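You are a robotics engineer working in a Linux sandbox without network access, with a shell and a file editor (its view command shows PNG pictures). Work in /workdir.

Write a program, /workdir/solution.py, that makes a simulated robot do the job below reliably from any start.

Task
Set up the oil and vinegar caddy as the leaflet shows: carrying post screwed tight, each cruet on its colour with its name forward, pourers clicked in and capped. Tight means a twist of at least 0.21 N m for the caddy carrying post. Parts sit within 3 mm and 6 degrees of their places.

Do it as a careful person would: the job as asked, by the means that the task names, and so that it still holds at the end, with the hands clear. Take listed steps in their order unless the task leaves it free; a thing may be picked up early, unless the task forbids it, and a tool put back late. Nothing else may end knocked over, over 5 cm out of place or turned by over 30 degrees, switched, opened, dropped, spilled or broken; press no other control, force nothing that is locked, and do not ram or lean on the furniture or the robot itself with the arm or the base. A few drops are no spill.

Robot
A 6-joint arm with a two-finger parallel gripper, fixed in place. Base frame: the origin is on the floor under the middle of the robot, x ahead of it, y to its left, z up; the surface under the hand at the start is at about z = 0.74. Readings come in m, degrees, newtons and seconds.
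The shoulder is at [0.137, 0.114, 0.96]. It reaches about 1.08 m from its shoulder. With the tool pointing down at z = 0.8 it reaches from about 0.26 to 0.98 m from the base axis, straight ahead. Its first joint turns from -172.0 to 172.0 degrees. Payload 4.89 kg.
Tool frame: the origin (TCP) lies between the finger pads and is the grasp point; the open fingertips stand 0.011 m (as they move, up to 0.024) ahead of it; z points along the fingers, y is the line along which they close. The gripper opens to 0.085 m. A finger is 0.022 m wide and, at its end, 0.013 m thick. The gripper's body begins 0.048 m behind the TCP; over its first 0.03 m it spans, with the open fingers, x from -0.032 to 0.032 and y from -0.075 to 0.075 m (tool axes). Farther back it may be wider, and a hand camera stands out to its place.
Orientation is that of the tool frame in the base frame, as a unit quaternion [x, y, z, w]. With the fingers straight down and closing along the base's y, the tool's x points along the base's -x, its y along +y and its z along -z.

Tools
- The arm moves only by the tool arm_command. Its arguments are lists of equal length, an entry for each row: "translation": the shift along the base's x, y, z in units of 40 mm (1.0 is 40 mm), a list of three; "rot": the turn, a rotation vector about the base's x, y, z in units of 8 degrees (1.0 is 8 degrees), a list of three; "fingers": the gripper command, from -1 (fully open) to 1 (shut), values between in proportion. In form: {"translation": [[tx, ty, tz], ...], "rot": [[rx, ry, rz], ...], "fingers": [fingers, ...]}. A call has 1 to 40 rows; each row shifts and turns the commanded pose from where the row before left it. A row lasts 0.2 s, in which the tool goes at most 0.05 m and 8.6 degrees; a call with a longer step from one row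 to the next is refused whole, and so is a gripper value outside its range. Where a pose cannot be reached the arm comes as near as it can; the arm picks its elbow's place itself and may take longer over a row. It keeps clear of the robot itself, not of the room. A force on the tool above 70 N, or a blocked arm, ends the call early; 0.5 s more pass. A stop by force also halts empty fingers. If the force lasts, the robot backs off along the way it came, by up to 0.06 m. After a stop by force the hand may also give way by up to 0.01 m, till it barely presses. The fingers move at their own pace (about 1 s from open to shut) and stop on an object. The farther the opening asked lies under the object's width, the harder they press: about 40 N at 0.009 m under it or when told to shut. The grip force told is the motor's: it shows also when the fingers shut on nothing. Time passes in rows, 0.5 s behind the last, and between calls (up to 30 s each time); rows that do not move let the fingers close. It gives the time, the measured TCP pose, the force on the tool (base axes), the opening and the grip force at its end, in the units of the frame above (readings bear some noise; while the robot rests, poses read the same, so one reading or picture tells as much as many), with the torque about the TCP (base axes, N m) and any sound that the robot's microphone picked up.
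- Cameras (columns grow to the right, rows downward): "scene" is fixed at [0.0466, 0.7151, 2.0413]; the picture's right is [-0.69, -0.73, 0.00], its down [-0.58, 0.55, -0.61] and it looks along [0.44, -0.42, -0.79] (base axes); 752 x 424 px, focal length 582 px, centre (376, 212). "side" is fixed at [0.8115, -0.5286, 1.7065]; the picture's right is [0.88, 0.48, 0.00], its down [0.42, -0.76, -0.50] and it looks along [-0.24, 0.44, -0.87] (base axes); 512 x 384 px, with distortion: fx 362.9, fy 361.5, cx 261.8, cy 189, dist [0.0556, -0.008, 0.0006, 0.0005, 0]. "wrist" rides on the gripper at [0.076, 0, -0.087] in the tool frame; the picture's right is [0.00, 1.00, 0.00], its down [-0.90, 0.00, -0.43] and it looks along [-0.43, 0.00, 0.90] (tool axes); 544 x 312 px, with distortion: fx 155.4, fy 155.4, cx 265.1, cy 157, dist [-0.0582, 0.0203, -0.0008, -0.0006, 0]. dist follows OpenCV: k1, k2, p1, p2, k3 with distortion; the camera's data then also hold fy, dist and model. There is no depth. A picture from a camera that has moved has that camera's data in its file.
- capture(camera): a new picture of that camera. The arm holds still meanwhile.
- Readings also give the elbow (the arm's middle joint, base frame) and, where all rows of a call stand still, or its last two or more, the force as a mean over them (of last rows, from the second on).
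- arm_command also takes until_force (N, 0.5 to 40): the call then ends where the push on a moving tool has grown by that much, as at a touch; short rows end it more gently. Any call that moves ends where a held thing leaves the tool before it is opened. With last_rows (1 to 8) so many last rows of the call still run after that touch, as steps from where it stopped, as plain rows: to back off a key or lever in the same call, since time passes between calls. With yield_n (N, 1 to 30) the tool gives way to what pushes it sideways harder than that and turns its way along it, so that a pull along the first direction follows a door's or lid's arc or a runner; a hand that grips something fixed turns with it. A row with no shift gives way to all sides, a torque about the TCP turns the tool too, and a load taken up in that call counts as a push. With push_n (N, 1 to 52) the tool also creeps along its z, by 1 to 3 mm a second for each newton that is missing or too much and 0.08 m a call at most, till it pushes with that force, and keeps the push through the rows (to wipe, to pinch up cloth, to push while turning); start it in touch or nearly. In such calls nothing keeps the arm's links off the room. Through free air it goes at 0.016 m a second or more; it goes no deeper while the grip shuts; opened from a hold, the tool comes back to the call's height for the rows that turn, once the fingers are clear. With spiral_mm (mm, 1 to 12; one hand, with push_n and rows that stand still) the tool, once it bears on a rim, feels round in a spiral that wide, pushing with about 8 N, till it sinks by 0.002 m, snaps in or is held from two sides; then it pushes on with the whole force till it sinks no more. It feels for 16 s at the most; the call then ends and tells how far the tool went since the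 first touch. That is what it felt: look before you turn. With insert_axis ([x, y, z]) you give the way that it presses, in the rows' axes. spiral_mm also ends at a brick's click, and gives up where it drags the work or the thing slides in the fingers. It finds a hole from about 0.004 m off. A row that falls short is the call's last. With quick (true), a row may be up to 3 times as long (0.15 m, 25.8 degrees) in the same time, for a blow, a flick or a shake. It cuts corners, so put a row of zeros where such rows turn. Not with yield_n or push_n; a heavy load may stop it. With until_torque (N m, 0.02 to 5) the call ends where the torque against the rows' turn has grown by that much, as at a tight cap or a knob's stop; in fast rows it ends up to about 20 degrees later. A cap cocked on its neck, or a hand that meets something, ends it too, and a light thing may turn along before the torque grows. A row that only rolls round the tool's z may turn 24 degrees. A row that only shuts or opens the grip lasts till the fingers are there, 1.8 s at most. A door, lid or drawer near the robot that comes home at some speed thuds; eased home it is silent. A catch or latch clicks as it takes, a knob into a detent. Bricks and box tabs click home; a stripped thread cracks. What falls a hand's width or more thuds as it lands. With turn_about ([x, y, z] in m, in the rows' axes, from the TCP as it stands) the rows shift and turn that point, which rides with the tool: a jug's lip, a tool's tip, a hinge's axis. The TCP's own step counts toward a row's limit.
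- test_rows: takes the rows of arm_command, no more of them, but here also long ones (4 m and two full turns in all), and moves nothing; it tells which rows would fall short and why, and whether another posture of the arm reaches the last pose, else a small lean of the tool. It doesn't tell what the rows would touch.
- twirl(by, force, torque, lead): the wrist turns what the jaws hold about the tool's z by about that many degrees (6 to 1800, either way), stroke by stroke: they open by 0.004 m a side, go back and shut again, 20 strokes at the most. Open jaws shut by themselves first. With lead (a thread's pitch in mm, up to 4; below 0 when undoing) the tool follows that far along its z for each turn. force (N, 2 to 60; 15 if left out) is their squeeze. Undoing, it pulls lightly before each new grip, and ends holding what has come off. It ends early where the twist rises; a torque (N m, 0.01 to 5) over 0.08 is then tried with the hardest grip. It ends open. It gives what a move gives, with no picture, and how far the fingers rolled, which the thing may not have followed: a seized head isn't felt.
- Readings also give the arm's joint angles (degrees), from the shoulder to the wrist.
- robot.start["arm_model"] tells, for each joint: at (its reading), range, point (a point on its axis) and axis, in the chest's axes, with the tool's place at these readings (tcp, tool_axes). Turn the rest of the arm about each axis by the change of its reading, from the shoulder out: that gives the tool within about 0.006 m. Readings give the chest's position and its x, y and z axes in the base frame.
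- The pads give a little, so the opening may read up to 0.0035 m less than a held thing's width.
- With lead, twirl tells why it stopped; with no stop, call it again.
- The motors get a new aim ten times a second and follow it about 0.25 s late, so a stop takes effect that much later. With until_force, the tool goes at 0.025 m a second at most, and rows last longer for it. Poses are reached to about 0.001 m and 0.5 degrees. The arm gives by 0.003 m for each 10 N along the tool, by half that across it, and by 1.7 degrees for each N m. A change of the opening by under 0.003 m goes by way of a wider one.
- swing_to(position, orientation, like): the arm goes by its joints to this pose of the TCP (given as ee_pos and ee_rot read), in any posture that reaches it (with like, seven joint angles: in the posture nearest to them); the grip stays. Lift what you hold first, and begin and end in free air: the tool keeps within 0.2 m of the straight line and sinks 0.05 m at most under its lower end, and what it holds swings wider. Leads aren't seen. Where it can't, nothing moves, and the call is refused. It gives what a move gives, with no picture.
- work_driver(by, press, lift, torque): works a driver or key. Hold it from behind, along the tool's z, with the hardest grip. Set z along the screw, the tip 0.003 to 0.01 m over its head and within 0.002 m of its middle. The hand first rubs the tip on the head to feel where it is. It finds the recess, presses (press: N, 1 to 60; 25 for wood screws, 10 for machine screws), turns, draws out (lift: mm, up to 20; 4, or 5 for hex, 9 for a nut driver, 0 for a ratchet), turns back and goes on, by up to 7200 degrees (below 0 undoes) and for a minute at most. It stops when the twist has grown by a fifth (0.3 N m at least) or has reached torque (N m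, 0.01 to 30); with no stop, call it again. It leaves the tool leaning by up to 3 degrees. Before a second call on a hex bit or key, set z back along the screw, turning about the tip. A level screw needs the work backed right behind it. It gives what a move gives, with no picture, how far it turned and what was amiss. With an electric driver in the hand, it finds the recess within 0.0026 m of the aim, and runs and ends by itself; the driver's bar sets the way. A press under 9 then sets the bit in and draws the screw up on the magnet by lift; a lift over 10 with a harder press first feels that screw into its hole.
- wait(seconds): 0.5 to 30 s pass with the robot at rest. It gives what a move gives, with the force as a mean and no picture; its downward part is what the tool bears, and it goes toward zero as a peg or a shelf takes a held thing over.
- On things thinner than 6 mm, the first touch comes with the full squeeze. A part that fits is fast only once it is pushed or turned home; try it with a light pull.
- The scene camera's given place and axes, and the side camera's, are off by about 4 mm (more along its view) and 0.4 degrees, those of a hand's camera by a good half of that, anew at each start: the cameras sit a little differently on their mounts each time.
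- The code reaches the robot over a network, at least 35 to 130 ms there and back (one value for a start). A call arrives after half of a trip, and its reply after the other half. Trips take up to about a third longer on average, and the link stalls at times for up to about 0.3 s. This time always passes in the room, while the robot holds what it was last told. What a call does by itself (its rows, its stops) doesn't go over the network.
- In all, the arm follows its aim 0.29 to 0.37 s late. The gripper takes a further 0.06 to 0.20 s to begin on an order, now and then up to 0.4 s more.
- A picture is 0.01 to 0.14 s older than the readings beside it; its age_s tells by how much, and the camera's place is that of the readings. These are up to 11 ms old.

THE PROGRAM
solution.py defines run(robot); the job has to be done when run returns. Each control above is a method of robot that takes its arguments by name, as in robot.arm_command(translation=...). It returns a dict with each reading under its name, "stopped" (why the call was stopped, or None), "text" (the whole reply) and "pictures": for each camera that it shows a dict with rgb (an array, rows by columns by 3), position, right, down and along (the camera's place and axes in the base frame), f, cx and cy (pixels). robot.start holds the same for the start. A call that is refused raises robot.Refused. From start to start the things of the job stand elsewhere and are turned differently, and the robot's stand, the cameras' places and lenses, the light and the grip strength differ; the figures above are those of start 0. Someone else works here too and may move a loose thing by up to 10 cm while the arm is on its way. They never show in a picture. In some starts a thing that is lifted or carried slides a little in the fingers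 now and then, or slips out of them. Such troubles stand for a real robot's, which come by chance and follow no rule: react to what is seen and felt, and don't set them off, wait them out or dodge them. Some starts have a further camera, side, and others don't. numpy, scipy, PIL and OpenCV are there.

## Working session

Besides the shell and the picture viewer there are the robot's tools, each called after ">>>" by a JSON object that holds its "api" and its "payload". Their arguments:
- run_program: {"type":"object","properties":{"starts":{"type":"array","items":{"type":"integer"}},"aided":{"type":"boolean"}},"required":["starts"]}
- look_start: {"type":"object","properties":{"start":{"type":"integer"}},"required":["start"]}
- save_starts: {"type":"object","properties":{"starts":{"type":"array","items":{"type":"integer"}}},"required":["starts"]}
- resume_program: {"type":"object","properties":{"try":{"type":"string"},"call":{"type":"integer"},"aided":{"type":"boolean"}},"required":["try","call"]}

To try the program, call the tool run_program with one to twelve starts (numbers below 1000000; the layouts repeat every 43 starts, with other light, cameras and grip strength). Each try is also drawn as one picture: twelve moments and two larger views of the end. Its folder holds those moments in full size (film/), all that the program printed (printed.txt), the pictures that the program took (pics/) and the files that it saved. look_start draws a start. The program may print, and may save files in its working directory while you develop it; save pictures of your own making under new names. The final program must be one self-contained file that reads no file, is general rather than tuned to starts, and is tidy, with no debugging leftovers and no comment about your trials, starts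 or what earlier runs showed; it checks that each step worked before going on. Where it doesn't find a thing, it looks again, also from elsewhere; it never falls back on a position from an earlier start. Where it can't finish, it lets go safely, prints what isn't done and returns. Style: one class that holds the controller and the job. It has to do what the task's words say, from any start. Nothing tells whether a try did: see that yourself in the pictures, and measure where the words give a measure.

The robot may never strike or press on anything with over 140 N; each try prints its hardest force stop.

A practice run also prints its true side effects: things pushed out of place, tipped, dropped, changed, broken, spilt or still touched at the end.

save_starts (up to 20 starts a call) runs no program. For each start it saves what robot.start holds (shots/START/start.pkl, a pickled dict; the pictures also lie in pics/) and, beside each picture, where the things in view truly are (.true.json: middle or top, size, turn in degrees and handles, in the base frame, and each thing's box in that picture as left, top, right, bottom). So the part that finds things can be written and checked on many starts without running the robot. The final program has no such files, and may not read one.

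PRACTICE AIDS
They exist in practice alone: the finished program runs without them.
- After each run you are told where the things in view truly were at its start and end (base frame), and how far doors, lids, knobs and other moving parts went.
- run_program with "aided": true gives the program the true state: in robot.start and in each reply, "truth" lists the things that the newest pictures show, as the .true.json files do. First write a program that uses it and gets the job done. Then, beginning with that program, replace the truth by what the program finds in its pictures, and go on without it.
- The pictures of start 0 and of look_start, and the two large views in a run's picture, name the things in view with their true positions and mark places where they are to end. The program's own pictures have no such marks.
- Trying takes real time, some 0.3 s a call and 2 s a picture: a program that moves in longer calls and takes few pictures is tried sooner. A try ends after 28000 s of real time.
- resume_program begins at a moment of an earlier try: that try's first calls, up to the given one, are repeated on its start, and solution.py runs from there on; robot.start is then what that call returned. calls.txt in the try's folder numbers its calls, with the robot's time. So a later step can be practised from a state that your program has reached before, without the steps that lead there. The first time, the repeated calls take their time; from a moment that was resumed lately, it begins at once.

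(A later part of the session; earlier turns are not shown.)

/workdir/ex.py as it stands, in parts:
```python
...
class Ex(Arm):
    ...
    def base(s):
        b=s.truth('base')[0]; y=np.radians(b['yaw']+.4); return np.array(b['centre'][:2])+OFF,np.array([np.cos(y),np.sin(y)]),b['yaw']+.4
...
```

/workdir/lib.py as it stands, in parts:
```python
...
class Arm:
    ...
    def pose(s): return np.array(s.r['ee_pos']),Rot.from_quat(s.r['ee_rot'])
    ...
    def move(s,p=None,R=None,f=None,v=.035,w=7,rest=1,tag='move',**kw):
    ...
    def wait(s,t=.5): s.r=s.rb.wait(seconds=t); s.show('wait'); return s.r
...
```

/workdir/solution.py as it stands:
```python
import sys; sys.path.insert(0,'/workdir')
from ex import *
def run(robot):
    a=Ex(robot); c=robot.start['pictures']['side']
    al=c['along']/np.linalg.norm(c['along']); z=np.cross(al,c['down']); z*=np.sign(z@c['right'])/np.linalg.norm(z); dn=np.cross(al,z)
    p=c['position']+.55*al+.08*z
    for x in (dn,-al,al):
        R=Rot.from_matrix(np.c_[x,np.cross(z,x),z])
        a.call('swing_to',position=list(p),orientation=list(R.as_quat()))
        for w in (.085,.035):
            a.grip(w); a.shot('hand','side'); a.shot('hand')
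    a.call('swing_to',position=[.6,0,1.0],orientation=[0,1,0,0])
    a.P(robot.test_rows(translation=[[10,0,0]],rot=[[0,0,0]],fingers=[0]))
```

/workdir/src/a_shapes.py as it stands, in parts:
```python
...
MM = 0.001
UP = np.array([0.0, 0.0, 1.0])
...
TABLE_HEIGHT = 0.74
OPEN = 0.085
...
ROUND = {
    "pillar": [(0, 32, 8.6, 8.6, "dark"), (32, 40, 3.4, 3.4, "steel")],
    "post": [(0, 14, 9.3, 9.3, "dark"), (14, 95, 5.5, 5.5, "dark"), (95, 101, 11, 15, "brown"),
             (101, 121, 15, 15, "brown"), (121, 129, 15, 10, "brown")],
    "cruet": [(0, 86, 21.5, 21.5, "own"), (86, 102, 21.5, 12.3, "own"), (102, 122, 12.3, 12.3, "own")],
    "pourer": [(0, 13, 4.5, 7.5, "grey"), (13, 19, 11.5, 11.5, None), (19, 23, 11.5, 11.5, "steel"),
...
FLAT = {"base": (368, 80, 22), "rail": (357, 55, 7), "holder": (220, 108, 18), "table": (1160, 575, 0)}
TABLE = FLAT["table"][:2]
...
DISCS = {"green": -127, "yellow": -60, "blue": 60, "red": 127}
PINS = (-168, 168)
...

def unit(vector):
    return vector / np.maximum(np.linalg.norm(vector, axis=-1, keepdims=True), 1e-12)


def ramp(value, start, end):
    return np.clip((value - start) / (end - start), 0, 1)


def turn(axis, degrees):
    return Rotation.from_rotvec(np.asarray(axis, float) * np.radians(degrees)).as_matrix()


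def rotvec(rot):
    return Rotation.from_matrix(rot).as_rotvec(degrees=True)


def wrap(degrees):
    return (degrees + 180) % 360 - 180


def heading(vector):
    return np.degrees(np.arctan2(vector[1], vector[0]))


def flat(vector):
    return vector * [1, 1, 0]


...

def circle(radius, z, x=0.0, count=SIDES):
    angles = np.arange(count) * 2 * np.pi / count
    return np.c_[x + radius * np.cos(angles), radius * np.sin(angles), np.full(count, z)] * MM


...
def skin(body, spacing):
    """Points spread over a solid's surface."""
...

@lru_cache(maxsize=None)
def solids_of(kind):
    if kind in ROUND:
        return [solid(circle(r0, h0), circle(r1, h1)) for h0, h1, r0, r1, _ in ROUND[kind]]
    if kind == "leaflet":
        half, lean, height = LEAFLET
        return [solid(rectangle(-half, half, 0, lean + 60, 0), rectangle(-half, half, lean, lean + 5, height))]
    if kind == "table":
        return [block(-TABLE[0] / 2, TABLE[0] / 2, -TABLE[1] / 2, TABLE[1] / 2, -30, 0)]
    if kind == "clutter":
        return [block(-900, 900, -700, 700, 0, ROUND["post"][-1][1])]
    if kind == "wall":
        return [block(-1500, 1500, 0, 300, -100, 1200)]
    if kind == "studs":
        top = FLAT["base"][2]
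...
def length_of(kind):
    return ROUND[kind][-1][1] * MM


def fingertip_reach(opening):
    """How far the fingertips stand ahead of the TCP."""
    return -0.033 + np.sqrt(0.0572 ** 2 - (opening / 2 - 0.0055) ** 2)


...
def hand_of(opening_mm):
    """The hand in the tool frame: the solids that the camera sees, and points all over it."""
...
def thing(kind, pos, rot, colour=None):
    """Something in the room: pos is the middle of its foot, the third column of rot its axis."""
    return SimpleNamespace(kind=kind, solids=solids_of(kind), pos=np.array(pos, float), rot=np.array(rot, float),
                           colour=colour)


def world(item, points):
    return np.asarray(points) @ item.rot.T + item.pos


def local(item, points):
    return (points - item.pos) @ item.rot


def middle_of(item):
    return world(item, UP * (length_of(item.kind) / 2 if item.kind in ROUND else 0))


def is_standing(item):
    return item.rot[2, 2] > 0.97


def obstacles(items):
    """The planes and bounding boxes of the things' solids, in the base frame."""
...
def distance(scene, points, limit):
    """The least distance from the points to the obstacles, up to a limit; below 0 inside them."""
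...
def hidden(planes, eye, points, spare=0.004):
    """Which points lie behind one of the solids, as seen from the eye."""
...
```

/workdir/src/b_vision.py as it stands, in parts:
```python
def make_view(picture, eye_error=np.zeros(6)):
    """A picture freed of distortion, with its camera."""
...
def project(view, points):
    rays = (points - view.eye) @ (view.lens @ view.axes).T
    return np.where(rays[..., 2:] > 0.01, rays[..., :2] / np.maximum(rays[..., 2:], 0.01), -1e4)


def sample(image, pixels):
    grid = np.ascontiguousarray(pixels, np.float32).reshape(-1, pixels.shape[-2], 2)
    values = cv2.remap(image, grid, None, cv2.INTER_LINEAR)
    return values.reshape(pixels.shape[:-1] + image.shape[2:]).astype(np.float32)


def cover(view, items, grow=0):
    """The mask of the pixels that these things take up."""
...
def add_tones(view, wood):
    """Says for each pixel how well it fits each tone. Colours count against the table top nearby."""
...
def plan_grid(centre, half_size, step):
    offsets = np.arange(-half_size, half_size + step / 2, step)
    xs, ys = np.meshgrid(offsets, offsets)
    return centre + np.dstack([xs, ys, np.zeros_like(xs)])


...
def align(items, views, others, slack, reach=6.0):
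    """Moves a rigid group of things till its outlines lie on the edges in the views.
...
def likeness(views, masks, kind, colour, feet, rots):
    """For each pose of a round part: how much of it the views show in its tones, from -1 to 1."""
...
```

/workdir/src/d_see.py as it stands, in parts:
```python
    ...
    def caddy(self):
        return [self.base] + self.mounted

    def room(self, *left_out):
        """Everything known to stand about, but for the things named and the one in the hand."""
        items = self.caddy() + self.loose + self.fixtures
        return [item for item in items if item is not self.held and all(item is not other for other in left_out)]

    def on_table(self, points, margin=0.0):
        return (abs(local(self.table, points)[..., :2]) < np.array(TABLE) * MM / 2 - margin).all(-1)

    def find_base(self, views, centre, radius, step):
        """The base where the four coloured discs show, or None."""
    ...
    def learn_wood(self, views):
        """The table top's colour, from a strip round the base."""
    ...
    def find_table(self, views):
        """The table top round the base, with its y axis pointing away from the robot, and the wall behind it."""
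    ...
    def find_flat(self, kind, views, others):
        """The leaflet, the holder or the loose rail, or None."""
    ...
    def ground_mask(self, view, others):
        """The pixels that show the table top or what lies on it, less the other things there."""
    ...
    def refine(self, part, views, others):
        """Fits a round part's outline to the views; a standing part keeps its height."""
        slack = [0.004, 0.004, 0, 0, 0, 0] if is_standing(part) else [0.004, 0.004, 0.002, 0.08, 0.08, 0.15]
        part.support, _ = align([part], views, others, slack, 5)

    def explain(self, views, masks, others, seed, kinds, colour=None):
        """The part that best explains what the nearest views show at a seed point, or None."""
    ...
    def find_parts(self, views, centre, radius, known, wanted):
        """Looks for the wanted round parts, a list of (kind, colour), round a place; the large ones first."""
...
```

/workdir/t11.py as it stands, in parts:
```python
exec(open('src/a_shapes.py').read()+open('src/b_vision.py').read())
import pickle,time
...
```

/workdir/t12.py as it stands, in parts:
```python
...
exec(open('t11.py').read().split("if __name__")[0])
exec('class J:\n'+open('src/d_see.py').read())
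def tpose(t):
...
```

View /workdir/v/a.png

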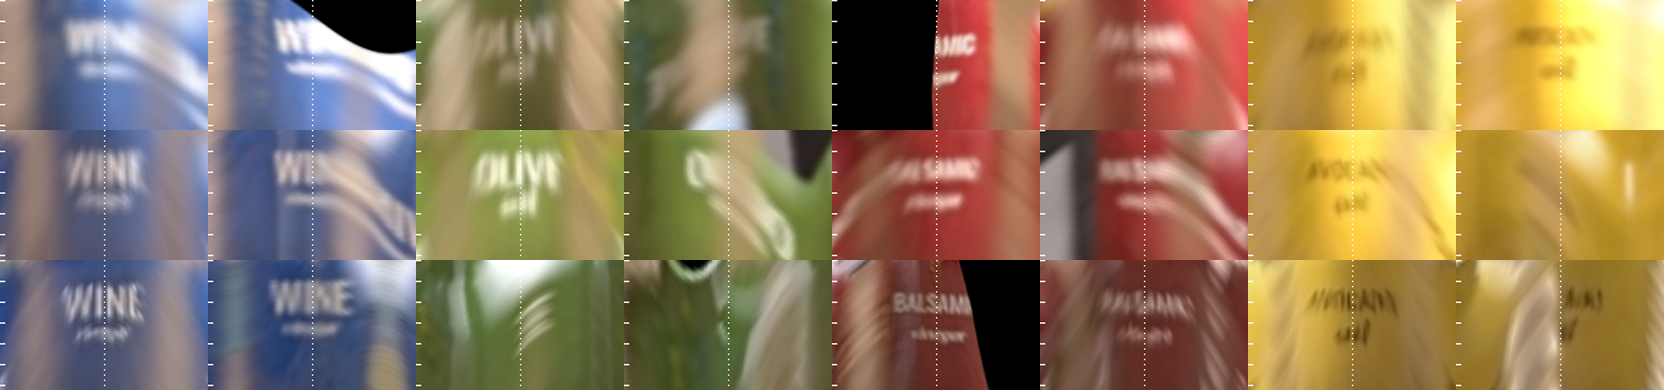

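```bash
cd /workdir/src && python - <<'E'
s=open('a_shapes.py').read()
s=s.replace('''

def unit(vector):''','''# The print on the cruets: the heights of its two lines and of blank strips beside them, in mm, and
# how much ink each line has (0 to 9) every 2 degrees round the front.
LINES, BLANKS = ((61, 71), (50, 56)), ((75, 81), (38, 45))
INK = {
    "green": ("000000555555555555555555555555555555555555555555555555000000",
              "000000000000000000000555555555555555555000000000000000000000"),
    "yellow": ("000004444444444444444444444444444444444444444444444444400000",
               "000000000000000000000444444444444444444000000000000000000000"),
    "blue": ("000000055555555555555555555555555555555555555555555550000000",
             "000000000000004444444444444444444444444444444400000000000000"),
    "red": ("000004444444444444444444444444444444444444444444444444400000",
            "000000000000004444444444444444444444444444444400000000000000"),
}
# Where to grip, in mm: heights on the part (the usual one first), its width there, and how far the
# fingertips go past that height.
GRIPS = {
    "pillar": ((22, 25), 17.5, 10),
    "post": ((111, 108), 30, 10),
    "cruet": ((112, 110), 24.5, 9),
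    "pourer": ((18, 21), 23.5, 3.5),
    "cap": ((16, 19), 16.5, 8),
    "rail": ((3.5,), 55, 7),
}
# How far each part slides in or on, in mm, and the push that seats it, in N.
FITS = {"pillar": (14, 10), "rail": (18, 10), "post": (7, 8), "cruet": (39, 8), "pourer": (14, 15), "cap": (23, 6)}
# Heights of the seated parts' feet over the base's foot, in mm.
SEATS = {"pillar": 22, "rail": 54, "post": 61, "cruet": 22, "pourer": 130, "cap": 155}
THREAD_DEPTH = 4.3 * MM
TIGHT, TWIST = 0.21, 0.32
CAMERA = np.array([0.076, 0.0, -0.087])
CAMERA_AXES = np.array([[0, 1, 0], [-0.903, 0, -0.43], [-0.43, 0, 0.903]])
YAWS = np.arange(0, 360, 10)


def unit(vector):''',1)
s=s.replace('''def circle(radius''','''def pointing(yaws, tilts):
    """Tool frames with the fingers down: the camera faces back along the yaw, and they tilt away from it."""
    angles = np.stack(np.broadcast_arrays(180 - np.asarray(tilts, float), yaws), axis=-1)
    return Rotation.from_euler("yz", angles, degrees=True).as_matrix()


def circle(radius''',1)
s+='''

@lru_cache(maxsize=None)
def skin_of(kind):
    return np.concatenate([skin(body, 6 * MM) for body in solids_of(kind)])


def pad_point(width, tilt, bite):
    """The middle, in the tool frame, of the level line across a pad that lies bite over its lowest corner."""
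    half, tip = 11 * MM, fingertip_reach(width)
    sine, cosine = abs(np.sin(np.radians(tilt))), np.cos(np.radians(tilt))
    across = min(bite / max(sine, 1e-6), 2 * half)
    return np.array([np.sign(tilt) * (half - across / 2), 0, tip - (2 * bite - across * sine) / cosine / 2])
'''
open('a_shapes.py','w').write(s)
E
cat >> b_vision.py <<'E'


def ink_profiles(view, cruet, others):
    """How much ink each line of print shows every 2 degrees round a cruet, and how well the view sees it."""
    angles = np.radians(np.arange(180) * 2 + 1)
    outward = np.c_[np.cos(angles), np.sin(angles), np.zeros(180)] @ cruet.rot.T
    surface = cruet.pos + outward * ROUND["cruet"][0][2] * MM
    screens = obstacles(others).planes
    colours, clear = [], np.ones(180, bool)
    for low, high in LINES + BLANKS:
        points = surface + np.linspace(low, high, 6)[:, None, None] * MM * cruet.rot[:, 2]
        pixels = project(view, points)
        colours.append(sample(view.rgb, pixels).mean(0))
        clear &= (sample(view.free, pixels).min(0) > 0.5) & ~hidden(screens, view.eye, points[3])
    rays = view.eye - (surface + 0.06 * cruet.rot[:, 2])
    facing = (unit(flat(rays)) * outward).sum(1)
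    weight = clear * ramp(facing, 0.35, 0.8) * (unit(rays) * outward).sum(1) * (0.2 / np.linalg.norm(rays, axis=1)) ** 2
    lines, (above, below) = np.array(colours[:2]), colours[2:]
    blank = np.array([0.7 * above + 0.3 * below, 0.3 * above + 0.7 * below])
    weight = weight * ramp(np.abs(above - below).max(1) / (blank.max((0, 2)) + 10), 0.5, 0.25)
    if cruet.colour == "yellow":
        ink = (blank - lines)[..., :2].sum(-1) / (0.6 * blank[..., :2].sum(-1) + 5)
    else:
        ink = (lines.min(-1) - blank.min(-1)) / (1.3 * blank.max(-1) - blank.min(-1) + 5)
    return np.clip(ink, -0.2, 1), weight


def read_name(cruet, views, others):
    """Turns a standing cruet's frame so that its name faces its -y. Returns how well both ends were seen."""
    pattern = np.zeros((2, 180))
    pattern[:, 105:165] = np.array([list(map(int, line)) for line in INK[cruet.colour]]) / 9
    turned = np.array([np.roll(pattern, shift, axis=1) for shift in range(180)])
    match, energy, seen = np.zeros((3, 180))
    for view in views:
        ink, weight = ink_profiles(view, cruet, others)
        match += (turned * ink * weight).sum((1, 2))
        energy += (turned ** 2 * weight).sum((1, 2))
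        seen += weight
    best = np.argmax(match - 0.3 * energy - 0.01 * np.array([seen[line[0] > 0].sum() for line in turned]))
    near = (best + np.arange(-6, 7)) % 180
    scores = np.maximum(match[near], 0) / np.sqrt(energy[near] + 1e-6)
    peak = int(np.clip(scores.argmax(), 1, 11))
    before, top, after = scores[peak - 1:peak + 2]
    shift = near[peak] + np.clip((before - after) / min(2 * (before - 2 * top + after), -1e-9), -1, 1)
    cruet.rot = cruet.rot @ turn(UP, 2 * shift)
    ends = seen[(best + np.array([115, 155])) % 180].min()
    return ends * (match[best] > 0.3 * energy[best])
E
cat > c_arm.py <<'E'


class Caddy:
    """The controller and the job. A step that doesn't work raises RuntimeError and is tried afresh."""

    def __init__(self, robot):
        self.robot = robot
        self.note(robot.start)
        self.pos, self.rot = self.seen_pos, self.seen_rot
        self.opening = OPEN
        self.floor = TABLE_HEIGHT
        self.eye_error = np.zeros(6)
        self.wood = self.base = self.table = self.held = self.in_hand = None
        self.fixtures, self.loose, self.mounted, self.survey_views = [], [], [], []
        model = robot.start["arm_model"]
        points, normal = np.array(model["point"]), np.array(model["axis"][1])
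        links = np.diff(points[[1, 3, 4, 5]], axis=0)
        self.upper_arm, self.forearm, self.wrist = np.linalg.norm(links - np.outer(links @ normal, normal), axis=1)
        self.side = (points[5] - points[0]) @ normal
        self.hand_length = np.linalg.norm(model["tcp"] - points[5])
        self.shoulder = robot.start["chest position"] + np.r_[points[0, :2], points[1, 2]]

    # ---- The arm ----

    def note(self, reply):
        self.reply = reply
        self.seen_pos = np.array(reply["ee_pos"], float)
        self.seen_rot = Rotation.from_quat(reply["ee_rot"]).as_matrix()

    def posture(self, pos, rot):
        """For tool poses: how far the arm overreaches, the last joint's angle, and points on the outer links."""
        wrist = pos - self.hand_length * rot[..., 2] - self.shoulder
        swing = np.arctan2(wrist[..., 1], wrist[..., 0]) - np.arcsin(
            self.side / np.maximum(np.linalg.norm(wrist[..., :2], axis=-1), self.side))
        normal = np.stack([-np.sin(swing), np.cos(swing), np.zeros_like(swing)], axis=-1)
        knuckle = wrist + self.wrist * unit(np.cross(normal, rot[..., 2]))
        arm_end = knuckle - self.side * normal
        excess = np.linalg.norm(arm_end, axis=-1) - (self.upper_arm + self.forearm - 0.012)
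        roll = np.arctan2((np.cross(normal, rot[..., 1]) * rot[..., 2]).sum(-1), (normal * rot[..., 1]).sum(-1))
        return excess, np.degrees(roll), self.shoulder + np.stack([wrist, knuckle, arm_end], axis=-2)

    def within_reach(self, pos, rot):
        """The positions, drawn toward the shoulder as far as the arm needs."""
        for _ in range(4):
            excess = np.maximum(self.posture(pos, rot)[0] + 0.001, 0)
            pos = pos - unit(flat(pos - self.shoulder)) * 1.1 * excess[..., None]
        return pos

    def can_reach(self, pos, rot):
        excess, roll, _ = self.posture(pos, rot)
        return (excess < 0) & (abs(roll) < 166) & (np.linalg.norm(pos[..., :2] - self.shoulder[:2], axis=-1) > 0.26)

    def clearance(self, scene, pos, rot, opening, limit, load=None):
        """The gap between the obstacles and the hand, its load and the wrist, up to a limit."""
        points = hand_of(round(opening / MM))[1]
        if load is not None:
            points = np.r_[points, world(load, skin_of(load.kind))]
        return min(distance(scene, points @ rot.T + pos, limit),
                   distance(scene, self.posture(pos, rot)[2], limit + 0.065) - 0.065)

    def send(self, positions, rotations, **options):
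        """Runs through poses, one to a row. Returns whether a force or twist that was asked for ended it."""
        for first in range(0, len(positions), 40):
            places = np.r_[[self.pos], positions[first:first + 40]]
            frames = np.r_[[self.rot], rotations[first:first + 40]]
            shifts = np.diff(places, axis=0)
            self.note(self.robot.arm_command(
                translation=(shifts / 0.04).tolist(),
                rot=(rotvec(frames[1:] @ frames[:-1].transpose(0, 2, 1)) / 8).tolist(),
                fingers=[1 - 2 * self.opening / OPEN] * len(shifts), **options))
            self.pos, self.rot = places[-1], frames[-1]
            stop = self.reply["stopped"] or ""
            fell_short = "out of reach" in self.reply["text"]
            if stop or fell_short or "push_n" in options:
                self.pos, self.rot = self.seen_pos, self.seen_rot
            if stop and not fell_short and "until_force" in options:
                way = unit(places[-1] - places[0])
                self.pos, self.rot = places[0] + way * ((self.seen_pos - places[0]) @ way), frames[-1]
            if self.held and ("left the tool" in stop or self.reply["gripper_width"] < self.held_width - 0.005):
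                raise RuntimeError(f"the {self.held.kind} slipped out of the fingers")
            if fell_short or "passed its limit" in stop or (stop and not options):
                raise RuntimeError(f"the arm stopped short ({stop or 'out of reach'})")
            if stop:
                return True
        return False

    def stay(self, rows=1, **options):
        return self.send([self.pos] * rows, [self.rot] * rows, **options)

    @staticmethod
    def sweep(start, end, twist, step):
        """Poses from one pose to another: a turn by twist about the vertical, blended with what remains."""
        rest = rotvec(turn(UP, -twist) @ end[1] @ start[1].T)
        rows = int(max(np.linalg.norm(end[0] - start[0]) / step, np.hypot(twist, np.linalg.norm(rest)) / 7.5)) + 1
        shares = np.arange(1, rows + 1)[:, None] / rows
        return start[0] + shares * (end[0] - start[0]), turn(shares * UP, twist) @ turn(shares * rest, 1) @ start[1]

    def glide(self, pos, rot=None, step=0.02, **options):
        """Goes straight to a pose nearby."""
        rot = self.rot if rot is None else rot
        twist = wrap(heading(rot[:, 1]) - heading(self.rot[:, 1]))
        positions, rotations = self.sweep((self.pos, self.rot), (pos, rot), twist, step)
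        return self.send(self.within_reach(positions, rotations), rotations, **options)

    def route(self, pos, rot):
        """Rows that lead up, across over everything, and down to a pose; None if there is no such way."""
        things, above = obstacles(self.room()), obstacles(self.room() + [self.clutter()])
        twist = wrap(heading(rot[:, 1]) - heading(self.rot[:, 1]))
        opening = max(self.opening, self.reply["gripper_width"])
        for height in np.arange(max(self.pos[2], pos[2]), max(self.pos[2], 1.25) + MM, 0.015):
            corners = [(np.r_[place[:2], height], frame) for place, frame in ((self.pos, self.rot), (pos, rot))]
            for way in (twist, twist - 360 * np.sign(twist)):
                legs = [self.sweep((self.pos, self.rot), corners[0], 0, 0.03), self.sweep(*corners, way, 0.035),
                        self.sweep(corners[1], (pos, rot), 0, 0.03)]
                legs = [(self.within_reach(places, frames), frames) for places, frames in legs]
                rolls = self.posture(*legs[1])[1]
                if abs(rolls).max() > 173 or abs(np.diff(rolls, prepend=self.posture(*corners[0])[1])).max() > 60:
                    continue
                checks = [(above, 0.014, legs[1]), (above, 0.014, [rows[-1:] for rows in legs[0]]),
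                          (things, 0.0, [rows[:-1] for rows in legs[2]])]
                if all(self.clearance(scene, place, frame, opening, 0.02, self.in_hand) > margin
                       for scene, margin, leg in checks for place, frame in zip(*leg)):
                    return [np.concatenate([np.r_[leg[i], leg[i][-1:]] for leg in legs]) for i in (0, 1)]
        return None

    def travel(self, pos, rot):
        rows = self.route(pos, rot)
        if rows is None:
            raise RuntimeError("there is no clear way for the hand")
        self.send(*rows)

    def set_fingers(self, opening):
        self.opening = opening
        self.stay()

    # ---- Looking ----

    def clutter(self):
        """The space over the table in which something may stand that wasn't seen there."""
        return thing("clutter", [0.7, 0, self.floor], turn(UP, 90))

    def carried(self):
        """The held thing where it is now."""
        return thing(self.held.kind, self.seen_pos + self.seen_rot @ self.in_hand.pos, self.seen_rot @ self.in_hand.rot,
                     self.held.colour)

    def snap(self):
        view = make_view(self.robot.capture(camera="wrist")["pictures"]["wrist"], self.eye_error)
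        hand = SimpleNamespace(solids=hand_of(round(self.reply["gripper_width"] / MM))[0], pos=self.seen_pos,
                               rot=self.seen_rot)
        view.free &= ~cover(view, [hand], 3 if self.eye_error.any() else 8)
        if self.wood is not None:
            add_tones(view, self.wood)
        return view

    def look(self, points, eyes, yaw=None, yaw_slack=150.0):
        """Takes a picture of the points, from as near to one of the wished places as the arm can safely get."""
        points, eyes = np.atleast_2d(points), np.atleast_2d(eyes)
        yaw = heading(self.rot[:, 1]) - 90 if yaw is None else yaw
        index, turns, tilts, lifts = np.array(list(product(
            range(len(eyes)), range(-180, 180, 15), (0, 12, 25, 38), (0, 0.025, 0.05, 0.09, 0.14, 0.2)))).T
        wishes, rots = eyes[index.astype(int)], pointing(yaw + turns, tilts)
        places = self.within_reach(wishes + np.outer(lifts, UP) - rots @ CAMERA, rots)
        cameras = places + rots @ CAMERA
        rays = (points - cameras[:, None]) @ rots @ CAMERA_AXES.T
        across, down = np.moveaxis(rays[..., :2] / np.maximum(rays[..., 2:], 0.02), -1, 0)
        outside = np.maximum(abs(across) - 1.1, 0) + np.maximum(abs(down + 0.42) - 0.4, 0)
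        others = [item for item in self.room() if distance(obstacles([item]), points, 0.01) > 0.002]
        screened = np.array([hidden(obstacles(others).planes, eye, points).mean() for eye in eyes])
        cost = (np.linalg.norm(cameras - wishes, axis=1) / 0.03 + 15 * outside.mean(1) + abs(down.mean(1) + 0.35)
                + abs(turns) / yaw_slack + tilts / 50 + 5 * screened[index.astype(int)])
        scene = obstacles(self.room() + [self.clutter()])
        usable = self.can_reach(places, rots) & (places[:, 2] > self.floor + 0.15)
        for choice in np.flatnonzero(usable)[np.argsort(cost[usable])][:600]:
            if self.clearance(scene, places[choice], rots[choice], self.opening or 0.03, 0.02, self.in_hand) > 0.015:
                rows = self.route(places[choice], rots[choice])
                if rows is not None:
                    self.send(*rows)
                    return self.snap()
        raise RuntimeError("there is no place to look from")

    def look_round(self, item, count):
        """Pictures of a thing from straight above and then from sides that differ."""
        middle = middle_of(item)
        points = world(item, np.outer([0, 0.5, 1], UP) * length_of(item.kind))
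        views = [self.look(points, np.r_[middle[:2], max(self.floor + 0.245, points[:, 2].max() + 0.13)])]
        sides = np.r_[middle[:2], max(self.floor + 0.22, middle[2] + 0.14)] + circle(135, 0, count=12)
        while len(views) < count:
            apart = np.min([np.linalg.norm(flat(sides - view.eye), axis=1) for view in views], axis=0)
            views.append(self.look(points, sides[apart > min(0.12, 0.75 * apart.max())]))
        return views
E
python - <<'E'
s=open('d_see.py').read()
s=s.replace('''        return [self.base] + self.mounted
''','''        return [self.base] + self.mounted if self.base else []
''')
s+='''
    def get_bearings(self):
        """Finds the base and the table, and measures how the hand's camera sits on its mount."""
        views = [make_view(picture) for name, picture in self.robot.start["pictures"].items() if name != "wrist"]
        self.glide(np.r_[self.pos[:2], max(self.pos[2], self.floor + 0.33)])
        for bearing in (0, -35, 35, -70, 70, None):
            self.base = self.find_base(views, [0.45, 0], 0.66, 0.006) if views else None
            if self.base:
                break
            if bearing is None:
                raise RuntimeError("the base is nowhere to be seen")
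            self.travel(turn(UP, bearing) @ [0.48, 0, self.floor + 0.36], pointing(bearing, 15))
            views = [self.snap(), make_view(self.robot.capture(camera="scene")["pictures"]["scene"])]
        ahead = self.base.rot[:, 1] * np.sign(self.base.rot[:, 1] @ self.base.pos)
        yaw, views = heading(ahead), []
        for aside, tilt in ((-0.28, 20), (0, 20), (0, 0), (0.28, 20)):
            rot = pointing(yaw, tilt)
            self.travel(self.base.pos + aside * np.cross(UP, ahead) - 0.02 * ahead + 0.32 * UP, rot)
            views.append(self.snap())
        self.base = self.find_base(views, self.base.pos, 0.3, 0.004) or self.base
        self.learn_wood(views)
        for view in views:
            add_tones(view, self.wood)
        self.fixtures = [self.find_table(views)]
        self.fixtures += filter(None, [self.find_flat("leaflet", views, [self.base])])
        ends = world(self.base, np.array([[DISCS["green"], 0, 22], [DISCS["red"], 0, 22]]) * MM)
        for aside, back, height, turned in ((-0.03, 0.03, 0.25, 0), (0, 0.16, 0.21, 0), (0.1, 0, 0.25, 75),
                                            (0, -0.06, 0.25, 150), (-0.1, 0, 0.25, -75)):
            eye = self.base.pos - aside * np.cross(UP, ahead) - back * ahead + height * UP
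            views.append(self.look(ends, eye, yaw + turned, 20))
        align([self.base], views, [], [0.01, 0.01, 0, 0, 0, 0.05], 10)
        for reach in (7, 4):
            support, error = align([self.base], views, [], [0.005, 0.005, 0.003, 0, 0, 0.02] + [0.003] * 3 + [0.005] * 3, reach)
            self.eye_error = self.eye_error + error
        if support < 0.4:
            raise RuntimeError("the base doesn't fit its pictures")
        self.floor = self.base.pos[2]

    def survey(self, shift=0.0):
        """Looks over the whole table and notes afresh where everything stands."""
        self.opening, self.survey_views = OPEN, []
        views, yaw = self.survey_views, heading(self.table.rot[:, 1])
        for row, (middle, back, height) in enumerate(((-0.21, 0.02, 0.27), (-0.02, 0.07, 0.27), (0.17, 0.14, 0.26))):
            for along in (np.linspace(-0.5, 0.5, 7) + shift)[::1 if row % 2 else -1]:
                strip = world(self.table, [[along, middle - 0.09, 0], [along, middle + 0.09, 0]])
                views.append(self.look(strip, world(self.table, [along, middle - back, height]), yaw, 20))
        self.fit_caddy(views, True)
        rail_loose = all(item.kind != "rail" for item in self.mounted)
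        self.fixtures, self.loose = [self.find_table(views)], []
        for kind in ("leaflet", "holder") + ("rail",) * rail_loose:
            item = self.find_flat(kind, views, self.caddy() + self.fixtures[1:])
            (self.loose if kind == "rail" else self.fixtures).extend(filter(None, [item]))
        wanted = [(kind, colour) for kind, colour, _ in STEPS if kind != "rail"]
        for item in self.mounted:
            if item.kind != "rail":
                wanted.remove((item.kind, item.colour if item.kind == "cruet" else None))
        self.loose += self.find_parts(views, self.table.pos, TABLE[0] * MM / 2 + 0.02, self.room(), wanted)

    def fit_caddy(self, views, search):
        """Fits the base and all that is on it to the views. Returns whether it was found."""
        caddy = self.caddy()
        poses = [(item.pos, item.rot) for item in caddy]
        others = self.loose if not self.held else [self.carried()] + [item for item in self.loose if item is not self.held]
        if align(caddy, views, others, [0.002, 0.002, 0, 0, 0, 0.01])[0] > 0.45:
            return True
        for item, (pos, rot) in zip(caddy, poses):
            item.pos, item.rot = pos, rot
        found = search and self.find_base(views, self.base.pos, 0.3, 0.004)
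        if not found:
            return False
        rot = found.rot @ self.base.rot.T
        for item in caddy[::-1]:
            item.pos, item.rot = found.pos + rot @ (item.pos - self.base.pos), rot @ item.rot
        align(caddy, views, others, [0.006, 0.006, 0, 0, 0, 0.05], 10)
        return self.fit_caddy(views, False)
'''
s=s.replace("for kind, colour, _ in STEPS if kind != \"rail\"]","for kind, colour, _ in STEPS if kind != \"rail\"]")
s=s.replace('''[(kind, colour) for kind, colour, _ in STEPS if kind != "rail"]''','''[(kind, colour if kind == "cruet" else None) for kind, colour, _ in STEPS if kind != "rail"]''')
open('d_see.py','w').write(s)
s=open('a_shapes.py').read()
s=s.replace('''THREAD_DEPTH =''','''# The leaflet's steps in their order: (part, the colour that it belongs to, its place along the base).
STEPS = ([("pillar", None, at) for at in PINS] + [("rail", None, 0), ("post", None, 0)]
         + [(kind, colour, at) for kind in ("cruet", "pourer", "cap") for colour, at in DISCS.items()])
THREAD_DEPTH =''')
open('a_shapes.py','w').write(s)
E
cat > e_job.py <<'E'

    # ---- Picking and placing ----

    def inspect(self, part):
        """Looks at a loose part closely and notes its exact pose. Returns the pictures."""
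        others = self.room(part)
        if part.kind == "rail":
            ends = world(part, np.outer([-0.17, 0, 0.17], [1, 0, 0]))
            ahead = self.table.rot[:, 1]
            views = [self.look(ends, part.pos + 0.23 * UP + offset, heading(ahead))
                     for offset in (0.07 * part.rot[:, 0], -0.07 * part.rot[:, 0] - 0.1 * ahead)]
            align([part], views, others, [0.005, 0.005, 0, 0, 0, 0.03], 8)
            if align([part], views, others, [0.002, 0.002, 0.001, 0, 0, 0.01], 4)[0] < 0.4:
                raise RuntimeError("the rail isn't where it was")
            return views
        views = self.look_round(part, 2 if is_standing(part) and part.kind != "pourer" else 3)
        screens = [item for item in others if item.kind not in ("base", "rail", "wall")]
        screens.append(thing("studs", self.base.pos, self.base.rot))
        small = part.kind in ("pillar", "pourer", "cap")
        masks = [self.ground_mask(view, screens) if small else
                 view.free & ~cover(view, [item for item in screens if item.kind != "holder"]) for view in views]
        seed = middle_of(part) if small or not is_standing(part) else part.pos + 0.02 * UP
        found = self.explain(views, masks, others, seed, ("cap", "pillar", "pourer") if small else [part.kind], part.colour)
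        if not found:
            raise RuntimeError(f"the {part.kind} isn't where it was")
        vars(part).update(vars(found))
        return views

    def grasps(self, part, tilts):
        """The grasps with these tilts that the arm reaches, each with the gap that it leaves round the hand."""
        heights, width, bite = GRIPS[part.kind]
        width, lying = width * MM, not is_standing(part)
        if part.kind == "rail":
            yaws, centres = heading(part.rot[:, 0]) + np.array([0, 180]), [[x, 0, heights[0]] for x in (0, -25, 25)]
        else:
            yaws = heading(part.rot[:, 2]) + np.array([0, 180]) if lying else YAWS
            centres = [[0, 0, height] for height in heights[:2 if lying else 1]]
        scene, found = obstacles(self.room(part)), []
        for (rank, centre), yaw, tilt in product(enumerate(centres), yaws, tilts):
            point, rot = world(part, np.array(centre) * MM), pointing(yaw, tilt)
            depth = 0.012 if lying else bite * MM + 0.006 * abs(np.sin(np.radians(tilt)))
            pos = point - rot @ pad_point(width, tilt, min(depth, point[2] - self.floor - 0.0025))
            if not (self.can_reach(pos, rot) and self.can_reach(pos + 0.03 * UP, rot)):
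                continue
            if (hand_of(round(width / MM))[1] @ rot[2])[-PALM_POINTS:].min() + pos[2] < self.floor + 0.006:
                continue
            for spare in (0.016, 0.009):
                gap = min(self.clearance(scene, pos, rot, opening, 0.012) for opening in (width + spare, width))
                found.append(SimpleNamespace(pos=pos, rot=rot, opening=width + spare, gap=gap, cost=(
                    rank / 2 + abs(tilt) / 30 + (spare < 0.01) - gap / 0.003 + self.effort(pos, rot))))
                if gap > 0.006:
                    break
        return sorted((grasp for grasp in found if grasp.gap > 0.001), key=lambda grasp: grasp.cost)

    def effort(self, pos, rot):
        """A small cost for rolling the wrist far from where it is, or toward the end of its range."""
        roll, now = self.posture(pos, rot)[1], self.posture(self.pos, self.rot)[1]
        return abs(roll - now) / 400 + abs(roll) / 400

    @staticmethod
    def held_by(part, pos, rot):
        """The part's pose in the tool frame when the tool is at this pose."""
        return thing(part.kind, (part.pos - pos) @ rot, rot.T @ part.rot, part.colour)

    def placings(self, load, goal, turns, opening):
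        """Tool poses that bring a load to the goal, turned about the vertical by each of these angles."""
        scene, found = obstacles(self.room()), []
        for angle in turns:
            rot = turn(UP, angle) @ goal.rot @ load.rot.T
            pos = goal.pos - rot @ load.pos
            if self.can_reach(pos, rot) and self.can_reach(pos + 0.06 * UP, rot):
                gap = self.clearance(scene, pos, rot, opening, 0.012)
                if gap > 0.002 and (hand_of(round(opening / MM))[1] @ rot[2]).min() + pos[2] > self.floor + 0.002:
                    found.append(SimpleNamespace(pos=pos, rot=rot, angle=angle, cost=self.effort(pos, rot) - gap / 0.004))
        return sorted(found, key=lambda placing: placing.cost)

    def pick(self, part, grasp, views):
        """Grips a part after a last look at it from close by, and lifts it a little."""
        self.opening = grasp.opening
        rise = world(part, skin_of(part.kind))[:, 2].max() + 0.045 - grasp.pos[2]
        self.travel(grasp.pos + max(rise, 0.04) * UP, grasp.rot)
        last, before = self.snap(), middle_of(part)
        others = self.room(part)
        if align([thing(part.kind, part.pos, part.rot)], [last], others, np.full(6, 1e-4), 3)[0] < 0.15:
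            raise RuntimeError(f"the {part.kind} isn't where it was")
        if part.kind != "rail":
            self.refine(part, views + [last], others)
        pos = grasp.pos + middle_of(part) - before
        self.glide(pos + 0.03 * UP)
        if self.glide(pos, step=0.002, until_force=6) and self.seen_pos[2] > pos[2] + 0.002:
            raise RuntimeError(f"the hand met something on its way to the {part.kind}")
        self.set_fingers(0.0)
        self.stay(2)
        width = self.reply["gripper_width"]
        if not -0.006 < width - GRIPS[part.kind][1] * MM < 0.003:
            raise RuntimeError(f"the fingers didn't get the {part.kind}")
        load = self.held_by(part, self.seen_pos, self.seen_rot)
        load.pos[1] = 0
        askew = load.rot[:, 0 if part.kind == "rail" else 2]
        straight = unit(askew * [1, 0, 1])
        load.rot = Rotation.from_rotvec(np.cross(askew, straight)).as_matrix() @ load.rot
        self.held, self.in_hand, self.held_width = part, load, width

    def lift(self, height):
        self.glide(self.pos + 0.012 * UP, step=0.003)
        self.glide(self.pos + (height - 0.012) * UP, step=0.01)

    def let_go(self):
        """Opens the fingers and draws the hand up and off. Returns the part, now where it was put."""
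        part, put = self.held, self.carried()
        part.pos, part.rot = put.pos, put.rot
        self.held = self.in_hand = None
        self.set_fingers(self.held_width + 0.014)
        self.lift(0.045)
        self.opening = OPEN
        return part

    def free_spots(self, part):
        """Places on the table with room round them, the best first."""
        grid = world(self.table, plan_grid(np.zeros(3), 0.56, 0.035).reshape(-1, 3))
        radius = np.linalg.norm(grid[:, :2], axis=1)
        grid = grid[self.on_table(grid, 0.07) & (radius > 0.45) & (radius < 0.88)]
        scene = obstacles(self.room(part))
        gaps = np.array([distance(scene, point + np.outer([0.005, 0.02], UP), 0.1) for point in grid])
        order = np.argsort(np.linalg.norm(grid - part.pos, axis=1) / 8 - gaps)
        return grid[order][gaps[order] > 0.035]

    def stand_aside(self, part, views):
        """Stands a part up on a free spot, from where it can be gripped from above."""
        lying = not is_standing(part)
        grasps = self.grasps(part, (-52, -45, -38, 38, 45, 52) if lying else (0, -12, 12, -22, 22, -32, 32, -42, 42))
        if lying:
            grasps = [grasp for grasp in grasps if grasp.rot[:, 2] @ part.rot[:, 2] < -0.3]
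        for spot, grasp in product(self.free_spots(part)[:12], grasps[:6]):
            goal = thing(part.kind, spot, np.eye(3))
            self.loose.remove(part)
            placings = self.placings(self.held_by(part, grasp.pos, grasp.rot), goal, YAWS[::2], grasp.opening)
            self.loose.append(part)
            if placings:
                break
        else:
            return False
        self.pick(part, grasp, views)
        self.lift(0.04)
        self.put_down(goal)
        return True

    def put_down(self, goal):
        """Sets the held part on the table."""
        placings = self.placings(self.in_hand, goal, YAWS, self.held_width + 0.014)
        if not placings:
            raise RuntimeError(f"there is no room to put the {goal.kind} down")
        self.travel(placings[0].pos + 0.025 * UP, placings[0].rot)
        if not self.glide(placings[0].pos - 0.008 * UP, step=0.001, until_force=2):
            raise RuntimeError(f"the {goal.kind} didn't reach the table")
        part = self.let_go()
        part.pos[2], part.rot = self.floor, turn(UP, heading(part.rot[:, 0]))

    def make_room(self, point, spared):
        """Moves away the loose part that is most in the hand's way at a point."""
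        near = [item for item in self.loose if item.kind in ROUND and item is not spared]
        near.sort(key=lambda item: np.linalg.norm(flat(middle_of(item) - point)) - length_of(item.kind) / 2)
        if not any(self.stand_aside(item, self.inspect(item)) for item in near[:2]):
            raise RuntimeError("there is no room for the hand")

    def clear_caddy(self):
        """Takes off whatever has come to lie on the base or the rail."""
        for part in [item for item in self.loose if item.kind in ROUND]:
            points = world(part, skin_of(part.kind))
            covered = [item for item in self.room() if item.kind in ("base", "rail") and
                       (abs(local(item, points)[:, :2]) < np.array(FLAT[item.kind][:2]) * MM / 2 - MM).all(1).any()]
            if covered and not self.stand_aside(part, self.inspect(part)):
                self.make_room(middle_of(part), part)
                raise RuntimeError(f"the {part.kind} lies on the {covered[0].kind}")

    # ---- The job ----

    def seat_of(self, kind, colour, at):
        """Where a part belongs; pourers and caps go by where their cruet stands."""
        pos = world(self.base, np.array([at, 0, SEATS[kind]]) * MM)
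        if kind in ("pourer", "cap"):
            pos[:2] = self.fitted("cruet", at).pos[:2]
        return thing(kind, pos + (kind == "post") * THREAD_DEPTH * UP, self.base.rot, colour)

    def fitted(self, kind, at):
        return next((item for item in self.mounted if item.kind == kind and item.at == at), None)

    def turns_for(self, kind):
        return {"cruet": [0], "rail": [0, 180]}.get(kind, YAWS)

    def fetch(self, kind, colour, at):
        """Picks up a part of this kind so that it can be set in from above."""
        for _ in range(8):
            parts = [item for item in self.loose if item.kind == kind and (kind != "cruet" or item.colour == colour)]
            if not parts:
                raise RuntimeError(f"no {kind} is to be seen")
            choices = [(self.grasps(item, [0]) if is_standing(item) else [], item) for item in parts]
            part = min(choices, key=lambda choice: choice[0][0].cost if choice[0] else 99)[1]
            views = self.inspect(part)
            if part.kind != kind:
                continue
            grasps = self.grasps(part, [0]) if is_standing(part) else []
            if not grasps:
                if kind == "rail" or not self.stand_aside(part, views):
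                    self.make_room(middle_of(part), part)
                continue
            if kind == "cruet":
                self.find_name(part, views)
            goal = self.seat_of(kind, colour, at)
            for turns in (self.turns_for(kind), YAWS) if kind == "cruet" else [self.turns_for(kind)]:
                for grasp in grasps if len(turns) < 3 else grasps[:1]:
                    if self.placings(self.held_by(part, grasp.pos, grasp.rot), goal, turns, grasp.opening):
                        self.pick(part, grasp, views)
                        return self.lift(0.035)
            self.make_room(goal.pos, part)
        raise RuntimeError(f"the {kind} can't be gripped from above")

    def find_name(self, cruet, views):
        """Looks at a loose cruet from the sides till it has seen which way the name faces."""
        views = list(views)
        earlier = [view for view in self.survey_views if np.linalg.norm(view.eye - cruet.pos) < 0.4]
        for _ in range(3):
            if read_name(cruet, views + earlier, self.room(cruet)) > 0.3:
                return
            views.append(self.look_at_name(cruet, (-25, 0, 25)))
        read_name(cruet, views + earlier, self.room(cruet))

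    def look_at_name(self, cruet, angles):
        front = world(cruet, np.array([[0, -24, 40], [0, -24, 80]]) * MM)
        return self.look(front, [world(cruet, turn(UP, angle) @ [0, -0.16, 0.19]) for angle in angles])

    def set_in(self, kind, colour, at):
        """Brings the held part to its seat, after a look at the caddy, and presses it home."""
        goal = self.seat_of(kind, colour, at)
        ahead = self.table.rot[:, 1]
        middle = world(self.base, np.array([[0.6 * at - 70, 0, 22], [0.6 * at + 70, 0, 22]]) * MM)
        eye = middle.mean(0) + (0.25 + max(goal.pos[2] - self.floor - 0.08, 0)) * UP
        view = self.look(middle, eye - (0.11 if kind == "rail" else 0.02) * ahead, heading(ahead) + 90 * (kind == "rail"))
        if not self.fit_caddy([view], True):
            raise RuntimeError("the caddy isn't where it was")
        goal = self.seat_of(kind, colour, at)
        opening = self.held_width + 0.014
        placings = self.placings(self.in_hand, goal, self.turns_for(kind), opening)
        if kind == "cruet" and not placings:
            placings = sorted(self.placings(self.in_hand, goal, YAWS, opening), key=lambda p: abs(wrap(p.angle)))
        if kind == "rail":
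            placings.sort(key=lambda placing: placing.angle)
        if not placings:
            raise RuntimeError(f"there is no room to set the {kind} in")
        pos, rot = placings[0].pos, placings[0].rot
        depth, push = FITS[kind]
        self.travel(pos + (depth * MM + 0.02) * UP, rot)
        self.glide(pos + (depth * MM + 0.006) * UP, step=0.002)
        if not self.glide(pos - 0.006 * UP, step=0.001, until_force=4):
            raise RuntimeError(f"the {kind} met nothing at its seat")
        clicked = "snap" in self.reply["text"]
        for _ in range(2):
            if self.seen_pos[2] > pos[2] + 0.0015:
                self.stay(3, push_n=push, spiral_mm=4)
                clicked |= "snap" in self.reply["text"]
        if kind in ("pillar", "rail", "pourer"):
            self.stay(4, push_n=push)
            clicked |= "snap" in self.reply["text"]
        self.miss = self.seen_pos[2] - pos[2]
        if self.miss > 0.004 and not clicked:
            raise RuntimeError(f"the {kind} doesn't go in")
        return clicked

    def check_seat(self, part, goal):
        """Looks whether a part that was let go sits at its seat, and if so counts it to the caddy."""
        self.loose.remove(part)
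        upright = turn(UP, heading(part.rot[:, 0]))
        part.pos, part.rot = goal.pos.copy(), upright
        others = self.room()
        self.mounted.append(part)
        if part.kind == "rail":
            ends = world(part, np.outer([-0.17, 0, 0.17], [1, 0, 0]))
            ahead = self.table.rot[:, 1]
            views = [self.look(ends, part.pos + 0.2 * UP - back * ahead, heading(ahead)) for back in (0.0, 0.15)]
            part.support, _ = align([part], views, others, [0.002, 0.002, 0.002, 0, 0.01, 0.01])
            sits = part.support > 0.4
        else:
            views = self.look_round(part, 2)
            part.support, _ = align([part], views, others, [0.002, 0.002, 0.002, 0, 0, 0])
            part.likeness = likeness(views, [view.free for view in views], part.kind, part.colour, part.pos[None],
                                     part.rot[None])[0]
            sits = part.support > 0.25
        self.offset = part.pos - goal.pos
        if not sits or np.linalg.norm(self.offset) > 0.0055:
            self.mounted.remove(part)
            raise RuntimeError(f"the {part.kind} doesn't sit in its place")
        part.pos[2] = goal.pos[2]

    def screw_tight(self, post):
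        """Runs the held post down its thread, then feels that it takes the twist that the task asks for."""
        pos, rot = self.seen_pos, self.seen_rot
        self.held = self.in_hand = None
        for _ in range(4):
            self.note(self.robot.twirl(by=1800, force=15, torque=TWIST, lead=1.0))
            self.pos, self.rot, self.opening = self.seen_pos, self.seen_rot, self.reply["gripper_width"]
            if "twist" in (self.reply["stopped"] or "") and self.twist_taken() > TIGHT + 0.04:
                break
        else:
            raise RuntimeError("the post doesn't get tight")
        self.lift(0.045)
        self.opening = OPEN
        post.rot = np.eye(3)

    def twist_taken(self):
        """Grips the post and turns on slowly. Returns the twist that it bears, in N m."""
        opening = self.opening
        self.set_fingers(0.0)
        self.stay(2)
        angles = -0.7 * np.arange(1, 31)
        self.send([self.pos] * 30, turn(np.outer(angles, UP), 1) @ self.rot, until_torque=TWIST)
        twists = []
        for _ in range(4):
            self.note(self.robot.wait(seconds=0.5))
            twists.append(self.reply["wrist_torque"][2])
        self.set_fingers(opening)
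        self.twist = np.mean(twists)
        return abs(self.twist)

    def face_forward(self, cruet):
        """Reads the name of a cruet in the caddy and turns it, in its hole, till the name faces the front."""
        for _ in range(6):
            views = [self.look_at_name(cruet, [angle]) for angle in (-25, 25)]
            self.refine(cruet, views, self.room(cruet))
            sure = read_name(cruet, views, self.room(cruet)) > 0.15
            error = wrap(heading(self.base.rot[:, 0]) - heading(cruet.rot[:, 0]))
            self.name_error = error, sure
            if sure and abs(error) < 2.5:
                return
            if abs(error) < 2.5:
                continue
            for share in (1, 0.7, 0.45, 0.25):
                goal = thing("cruet", cruet.pos, turn(UP, share * error) @ cruet.rot)
                self.mounted.remove(cruet)
                moves = [(grasp, placing) for grasp in self.grasps(cruet, [0])[:20] for placing in
                         self.placings(self.held_by(cruet, grasp.pos, grasp.rot), goal, [0], grasp.opening)
                         if abs(self.posture(placing.pos, placing.rot)[1] - self.posture(grasp.pos, grasp.rot)[1]) < 181]
                self.mounted.append(cruet)
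                if moves:
                    break
            else:
                raise RuntimeError("there is no room to turn the cruet")
            grasp, placing = min(moves, key=lambda move: move[0].cost + move[1].cost)
            self.pick(cruet, grasp, views)
            start = self.pos
            self.glide(start + 0.003 * UP, step=0.001)
            self.glide(self.pos, turn(UP, share * error) @ self.rot)
            self.glide(start - 0.004 * UP, step=0.001, until_force=3)
            self.let_go()
            cruet.pos[2], cruet.rot = goal.pos[2], turn(UP, heading(cruet.rot[:, 0]))
        raise RuntimeError("the cruet's name doesn't come to face the front")

    def mount(self, kind, colour, at):
        """Does one step of the leaflet."""
        if not self.fitted(kind, at):
            self.clear_caddy()
            self.fetch(kind, colour, at)
            part = self.held
            clicked = self.set_in(kind, colour, at)
            goal = self.seat_of(kind, colour, at)
            if kind == "post":
                self.screw_tight(part)
                goal.pos -= THREAD_DEPTH * UP
            else:
                self.let_go()
            part.at = at
            self.check_seat(part, goal)
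        if kind == "cruet":
            self.face_forward(self.fitted(kind, at))

    def recover(self, attempt):
        """Gets the hand free and empty, and looks over the table again."""
        if self.held and self.reply["gripper_width"] > self.held_width - 0.005:
            self.lift(0.06)
            self.put_down(thing(self.held.kind, self.free_spots(self.held)[0], np.eye(3)))
        else:
            self.held = self.in_hand = None
            self.set_fingers(min(self.reply["gripper_width"] + 0.014, OPEN))
            self.lift(0.05)
        self.survey(0.05 * (attempt % 3 - 1))

    def work(self):
        self.get_bearings()
        self.survey()
        for kind, colour, at in STEPS:
            for attempt in range(5):
                try:
                    self.mount(kind, colour, at)
                    break
                except RuntimeError as trouble:
                    print(f"Trouble: {trouble}.")
                    self.recover(attempt)
            else:
                print("not done")
                return


def run(robot):
    Caddy(robot).work()
E
sed -i 's/\[-PALM_POINTS:\]/[hand_of(round(width \/ MM))[1][:, 2] < -0.04]/' e_job.py
cd .. && cat > dev.py <<'E'


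# ======== development hooks (not part of the final program) ========
import pickle as _pk, time as _tm, traceback as _tb
_log=open('log.txt','w'); _shots=open('shots.pk','wb'); _n=[0,0]; _truth={}
np.set_printoptions(precision=1,suppress=True,linewidth=250)
def _P(*a): print(f'[{_n[0]}|{_n[1]}]',*a,file=_log,flush=True)
class _Rb:
    def __init__(s,r): s.r=r; s.start=r.start; s.Refused=r.Refused
    def __getattr__(s,k):
        def f(**kw):
            rep=getattr(s.r,k)(**kw); _n[0]+=1
            if k=='capture':
                c=dict(rep['pictures'][kw['camera']]); j=s.job
                c.update(truth=rep.get('truth'),ee_pos=j.seen_pos,ee_rot=j.seen_rot,w=j.reply['gripper_width'],eye_error=j.eye_error,wood=j.wood,floor=j.floor,call=_n[0],
                         items=[(i.kind,i.colour,i.pos.copy(),i.rot.copy()) for i in j.room()],held=j.held and (j.held.kind,j.held.colour,j.in_hand.pos,j.in_hand.rot),who=[x.name for x in _tb.extract_stack() if x.name in vars(Caddy)])
                _pk.dump(c,_shots); _shots.flush(); _n[1]+=1
                if rep.get('truth') is not None: _truth['now']=rep['truth']
            else:
                ex=[l for l in rep['text'].split('\n') if l.split(':')[0] not in('time','ee_pos','ee_rot','force','wrist_torque','gripper_width','finger_force','joint angles','elbow','chest position','chest axes',"joints allow a turn about the tool's z of",'truth','mean force','stops so far')]
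                opt={a:b for a,b in kw.items() if a not in('translation','rot','fingers')}
                if ex or (opt and k!='wait'): _P('     .',k if k!='arm_command' else '',opt,np.array(rep['ee_pos'])*1e3,'F',rep['force'],'w',rep['gripper_width'],' | '.join(l.split('; the commanded')[0] for l in ex).replace('the force on the tool changed by as much as was asked','touch')[:300])
            return rep
        return f
def _err(p):
    T=[t for t in _truth.get('now',[]) if t['name'].split()[-1]==p.kind and (p.kind!='cruet' or p.colour in t['name'])]
    m=middle_of(p)+(p.kind=='rail')*.0035*UP+(p.kind=='base')*.036*UP; s=f"{p.kind}{'-'+p.colour if p.colour else ''}@{m*1e3} t{np.degrees(np.arccos(min(p.rot[2,2],1))):.0f} L{getattr(p,'likeness',0):.2f} S{getattr(p,'support',0):.2f}"
    if T:
        t=min(T,key=lambda t:np.linalg.norm(t['centre']-m)); s+=f" err{(m-t['centre'])*1e3} t{t['tilt']}"
        if p.kind in('cruet','rail','base'): s+=f" dyaw {wrap(heading(p.rot[:,0])-t['yaw']):.1f}"
    return s
def _wrap(name,after):
    f=getattr(Caddy,name)
    def g(s,*a,**k):
        try: r=f(s,*a,**k)
        except Exception as e:
            if not getattr(e,'_s',0): _P('!!',name,repr(e),'' if type(e) is RuntimeError else _tb.format_exc(),_tb.extract_tb(e.__traceback__)[-1].name); e._s=1
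            raise
        m=after(s,a,r)
        if m is not None: _P(name,m)
        return r
    setattr(Caddy,name,g)
def _sv(s,a,r):
    _truth['now']=s.robot.r.capture(camera='scene').get('truth') or []; _n[0]+=1
    return f'{len(s.loose)} loose, fixtures {[i.kind for i in s.fixtures]} cpu {_tm.process_time():.0f}\n    '+'\n    '.join(_err(p) for p in [s.base]+s.loose)
_wrap('get_bearings',lambda s,a,r:f'eye {s.eye_error[:3]*1e3} {np.degrees(s.eye_error[3:])*10} floor {s.floor:.4f} wood {s.wood*100} {[i.kind for i in s.fixtures]}')
_wrap('survey',_sv)
_wrap('inspect',lambda s,a,r:_err(a[0]))
_wrap('pick',lambda s,a,r:f"{a[0].kind} gap {a[1].gap*1e3:.0f} tilt {np.degrees(np.arccos(-a[1].rot[2,2])):.0f} w {s.held_width*1e3:.1f} F {s.reply['finger_force']} inhand {s.in_hand.pos*1e3}")
_wrap('put_down',lambda s,a,r:f'{a[0].kind} {a[0].pos*1e3}')
_wrap('find_name',lambda s,a,r:_err(a[0]))
_wrap('set_in',lambda s,a,r:f'{a} miss {s.miss*1e3:.1f} click {r} '+_err(s.base))
_wrap('check_seat',lambda s,a,r:f'off {s.offset*1e3} '+_err(a[0]))
_wrap('twist_taken',lambda s,a,r:f'{s.twist:.3f}')
_wrap('face_forward',lambda s,a,r:f'{s.name_error} '+_err(a[0]))
_wrap('mount',lambda s,a,r:f"{a} t {s.reply['time']} cpu {_tm.process_time():.0f}")
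_wrap('recover',lambda s,a,r:None)
_wrap('make_room',lambda s,a,r:'')
def run(robot):
    rb=_Rb(robot); job=Caddy(rb); rb.job=job
    try: job.work()
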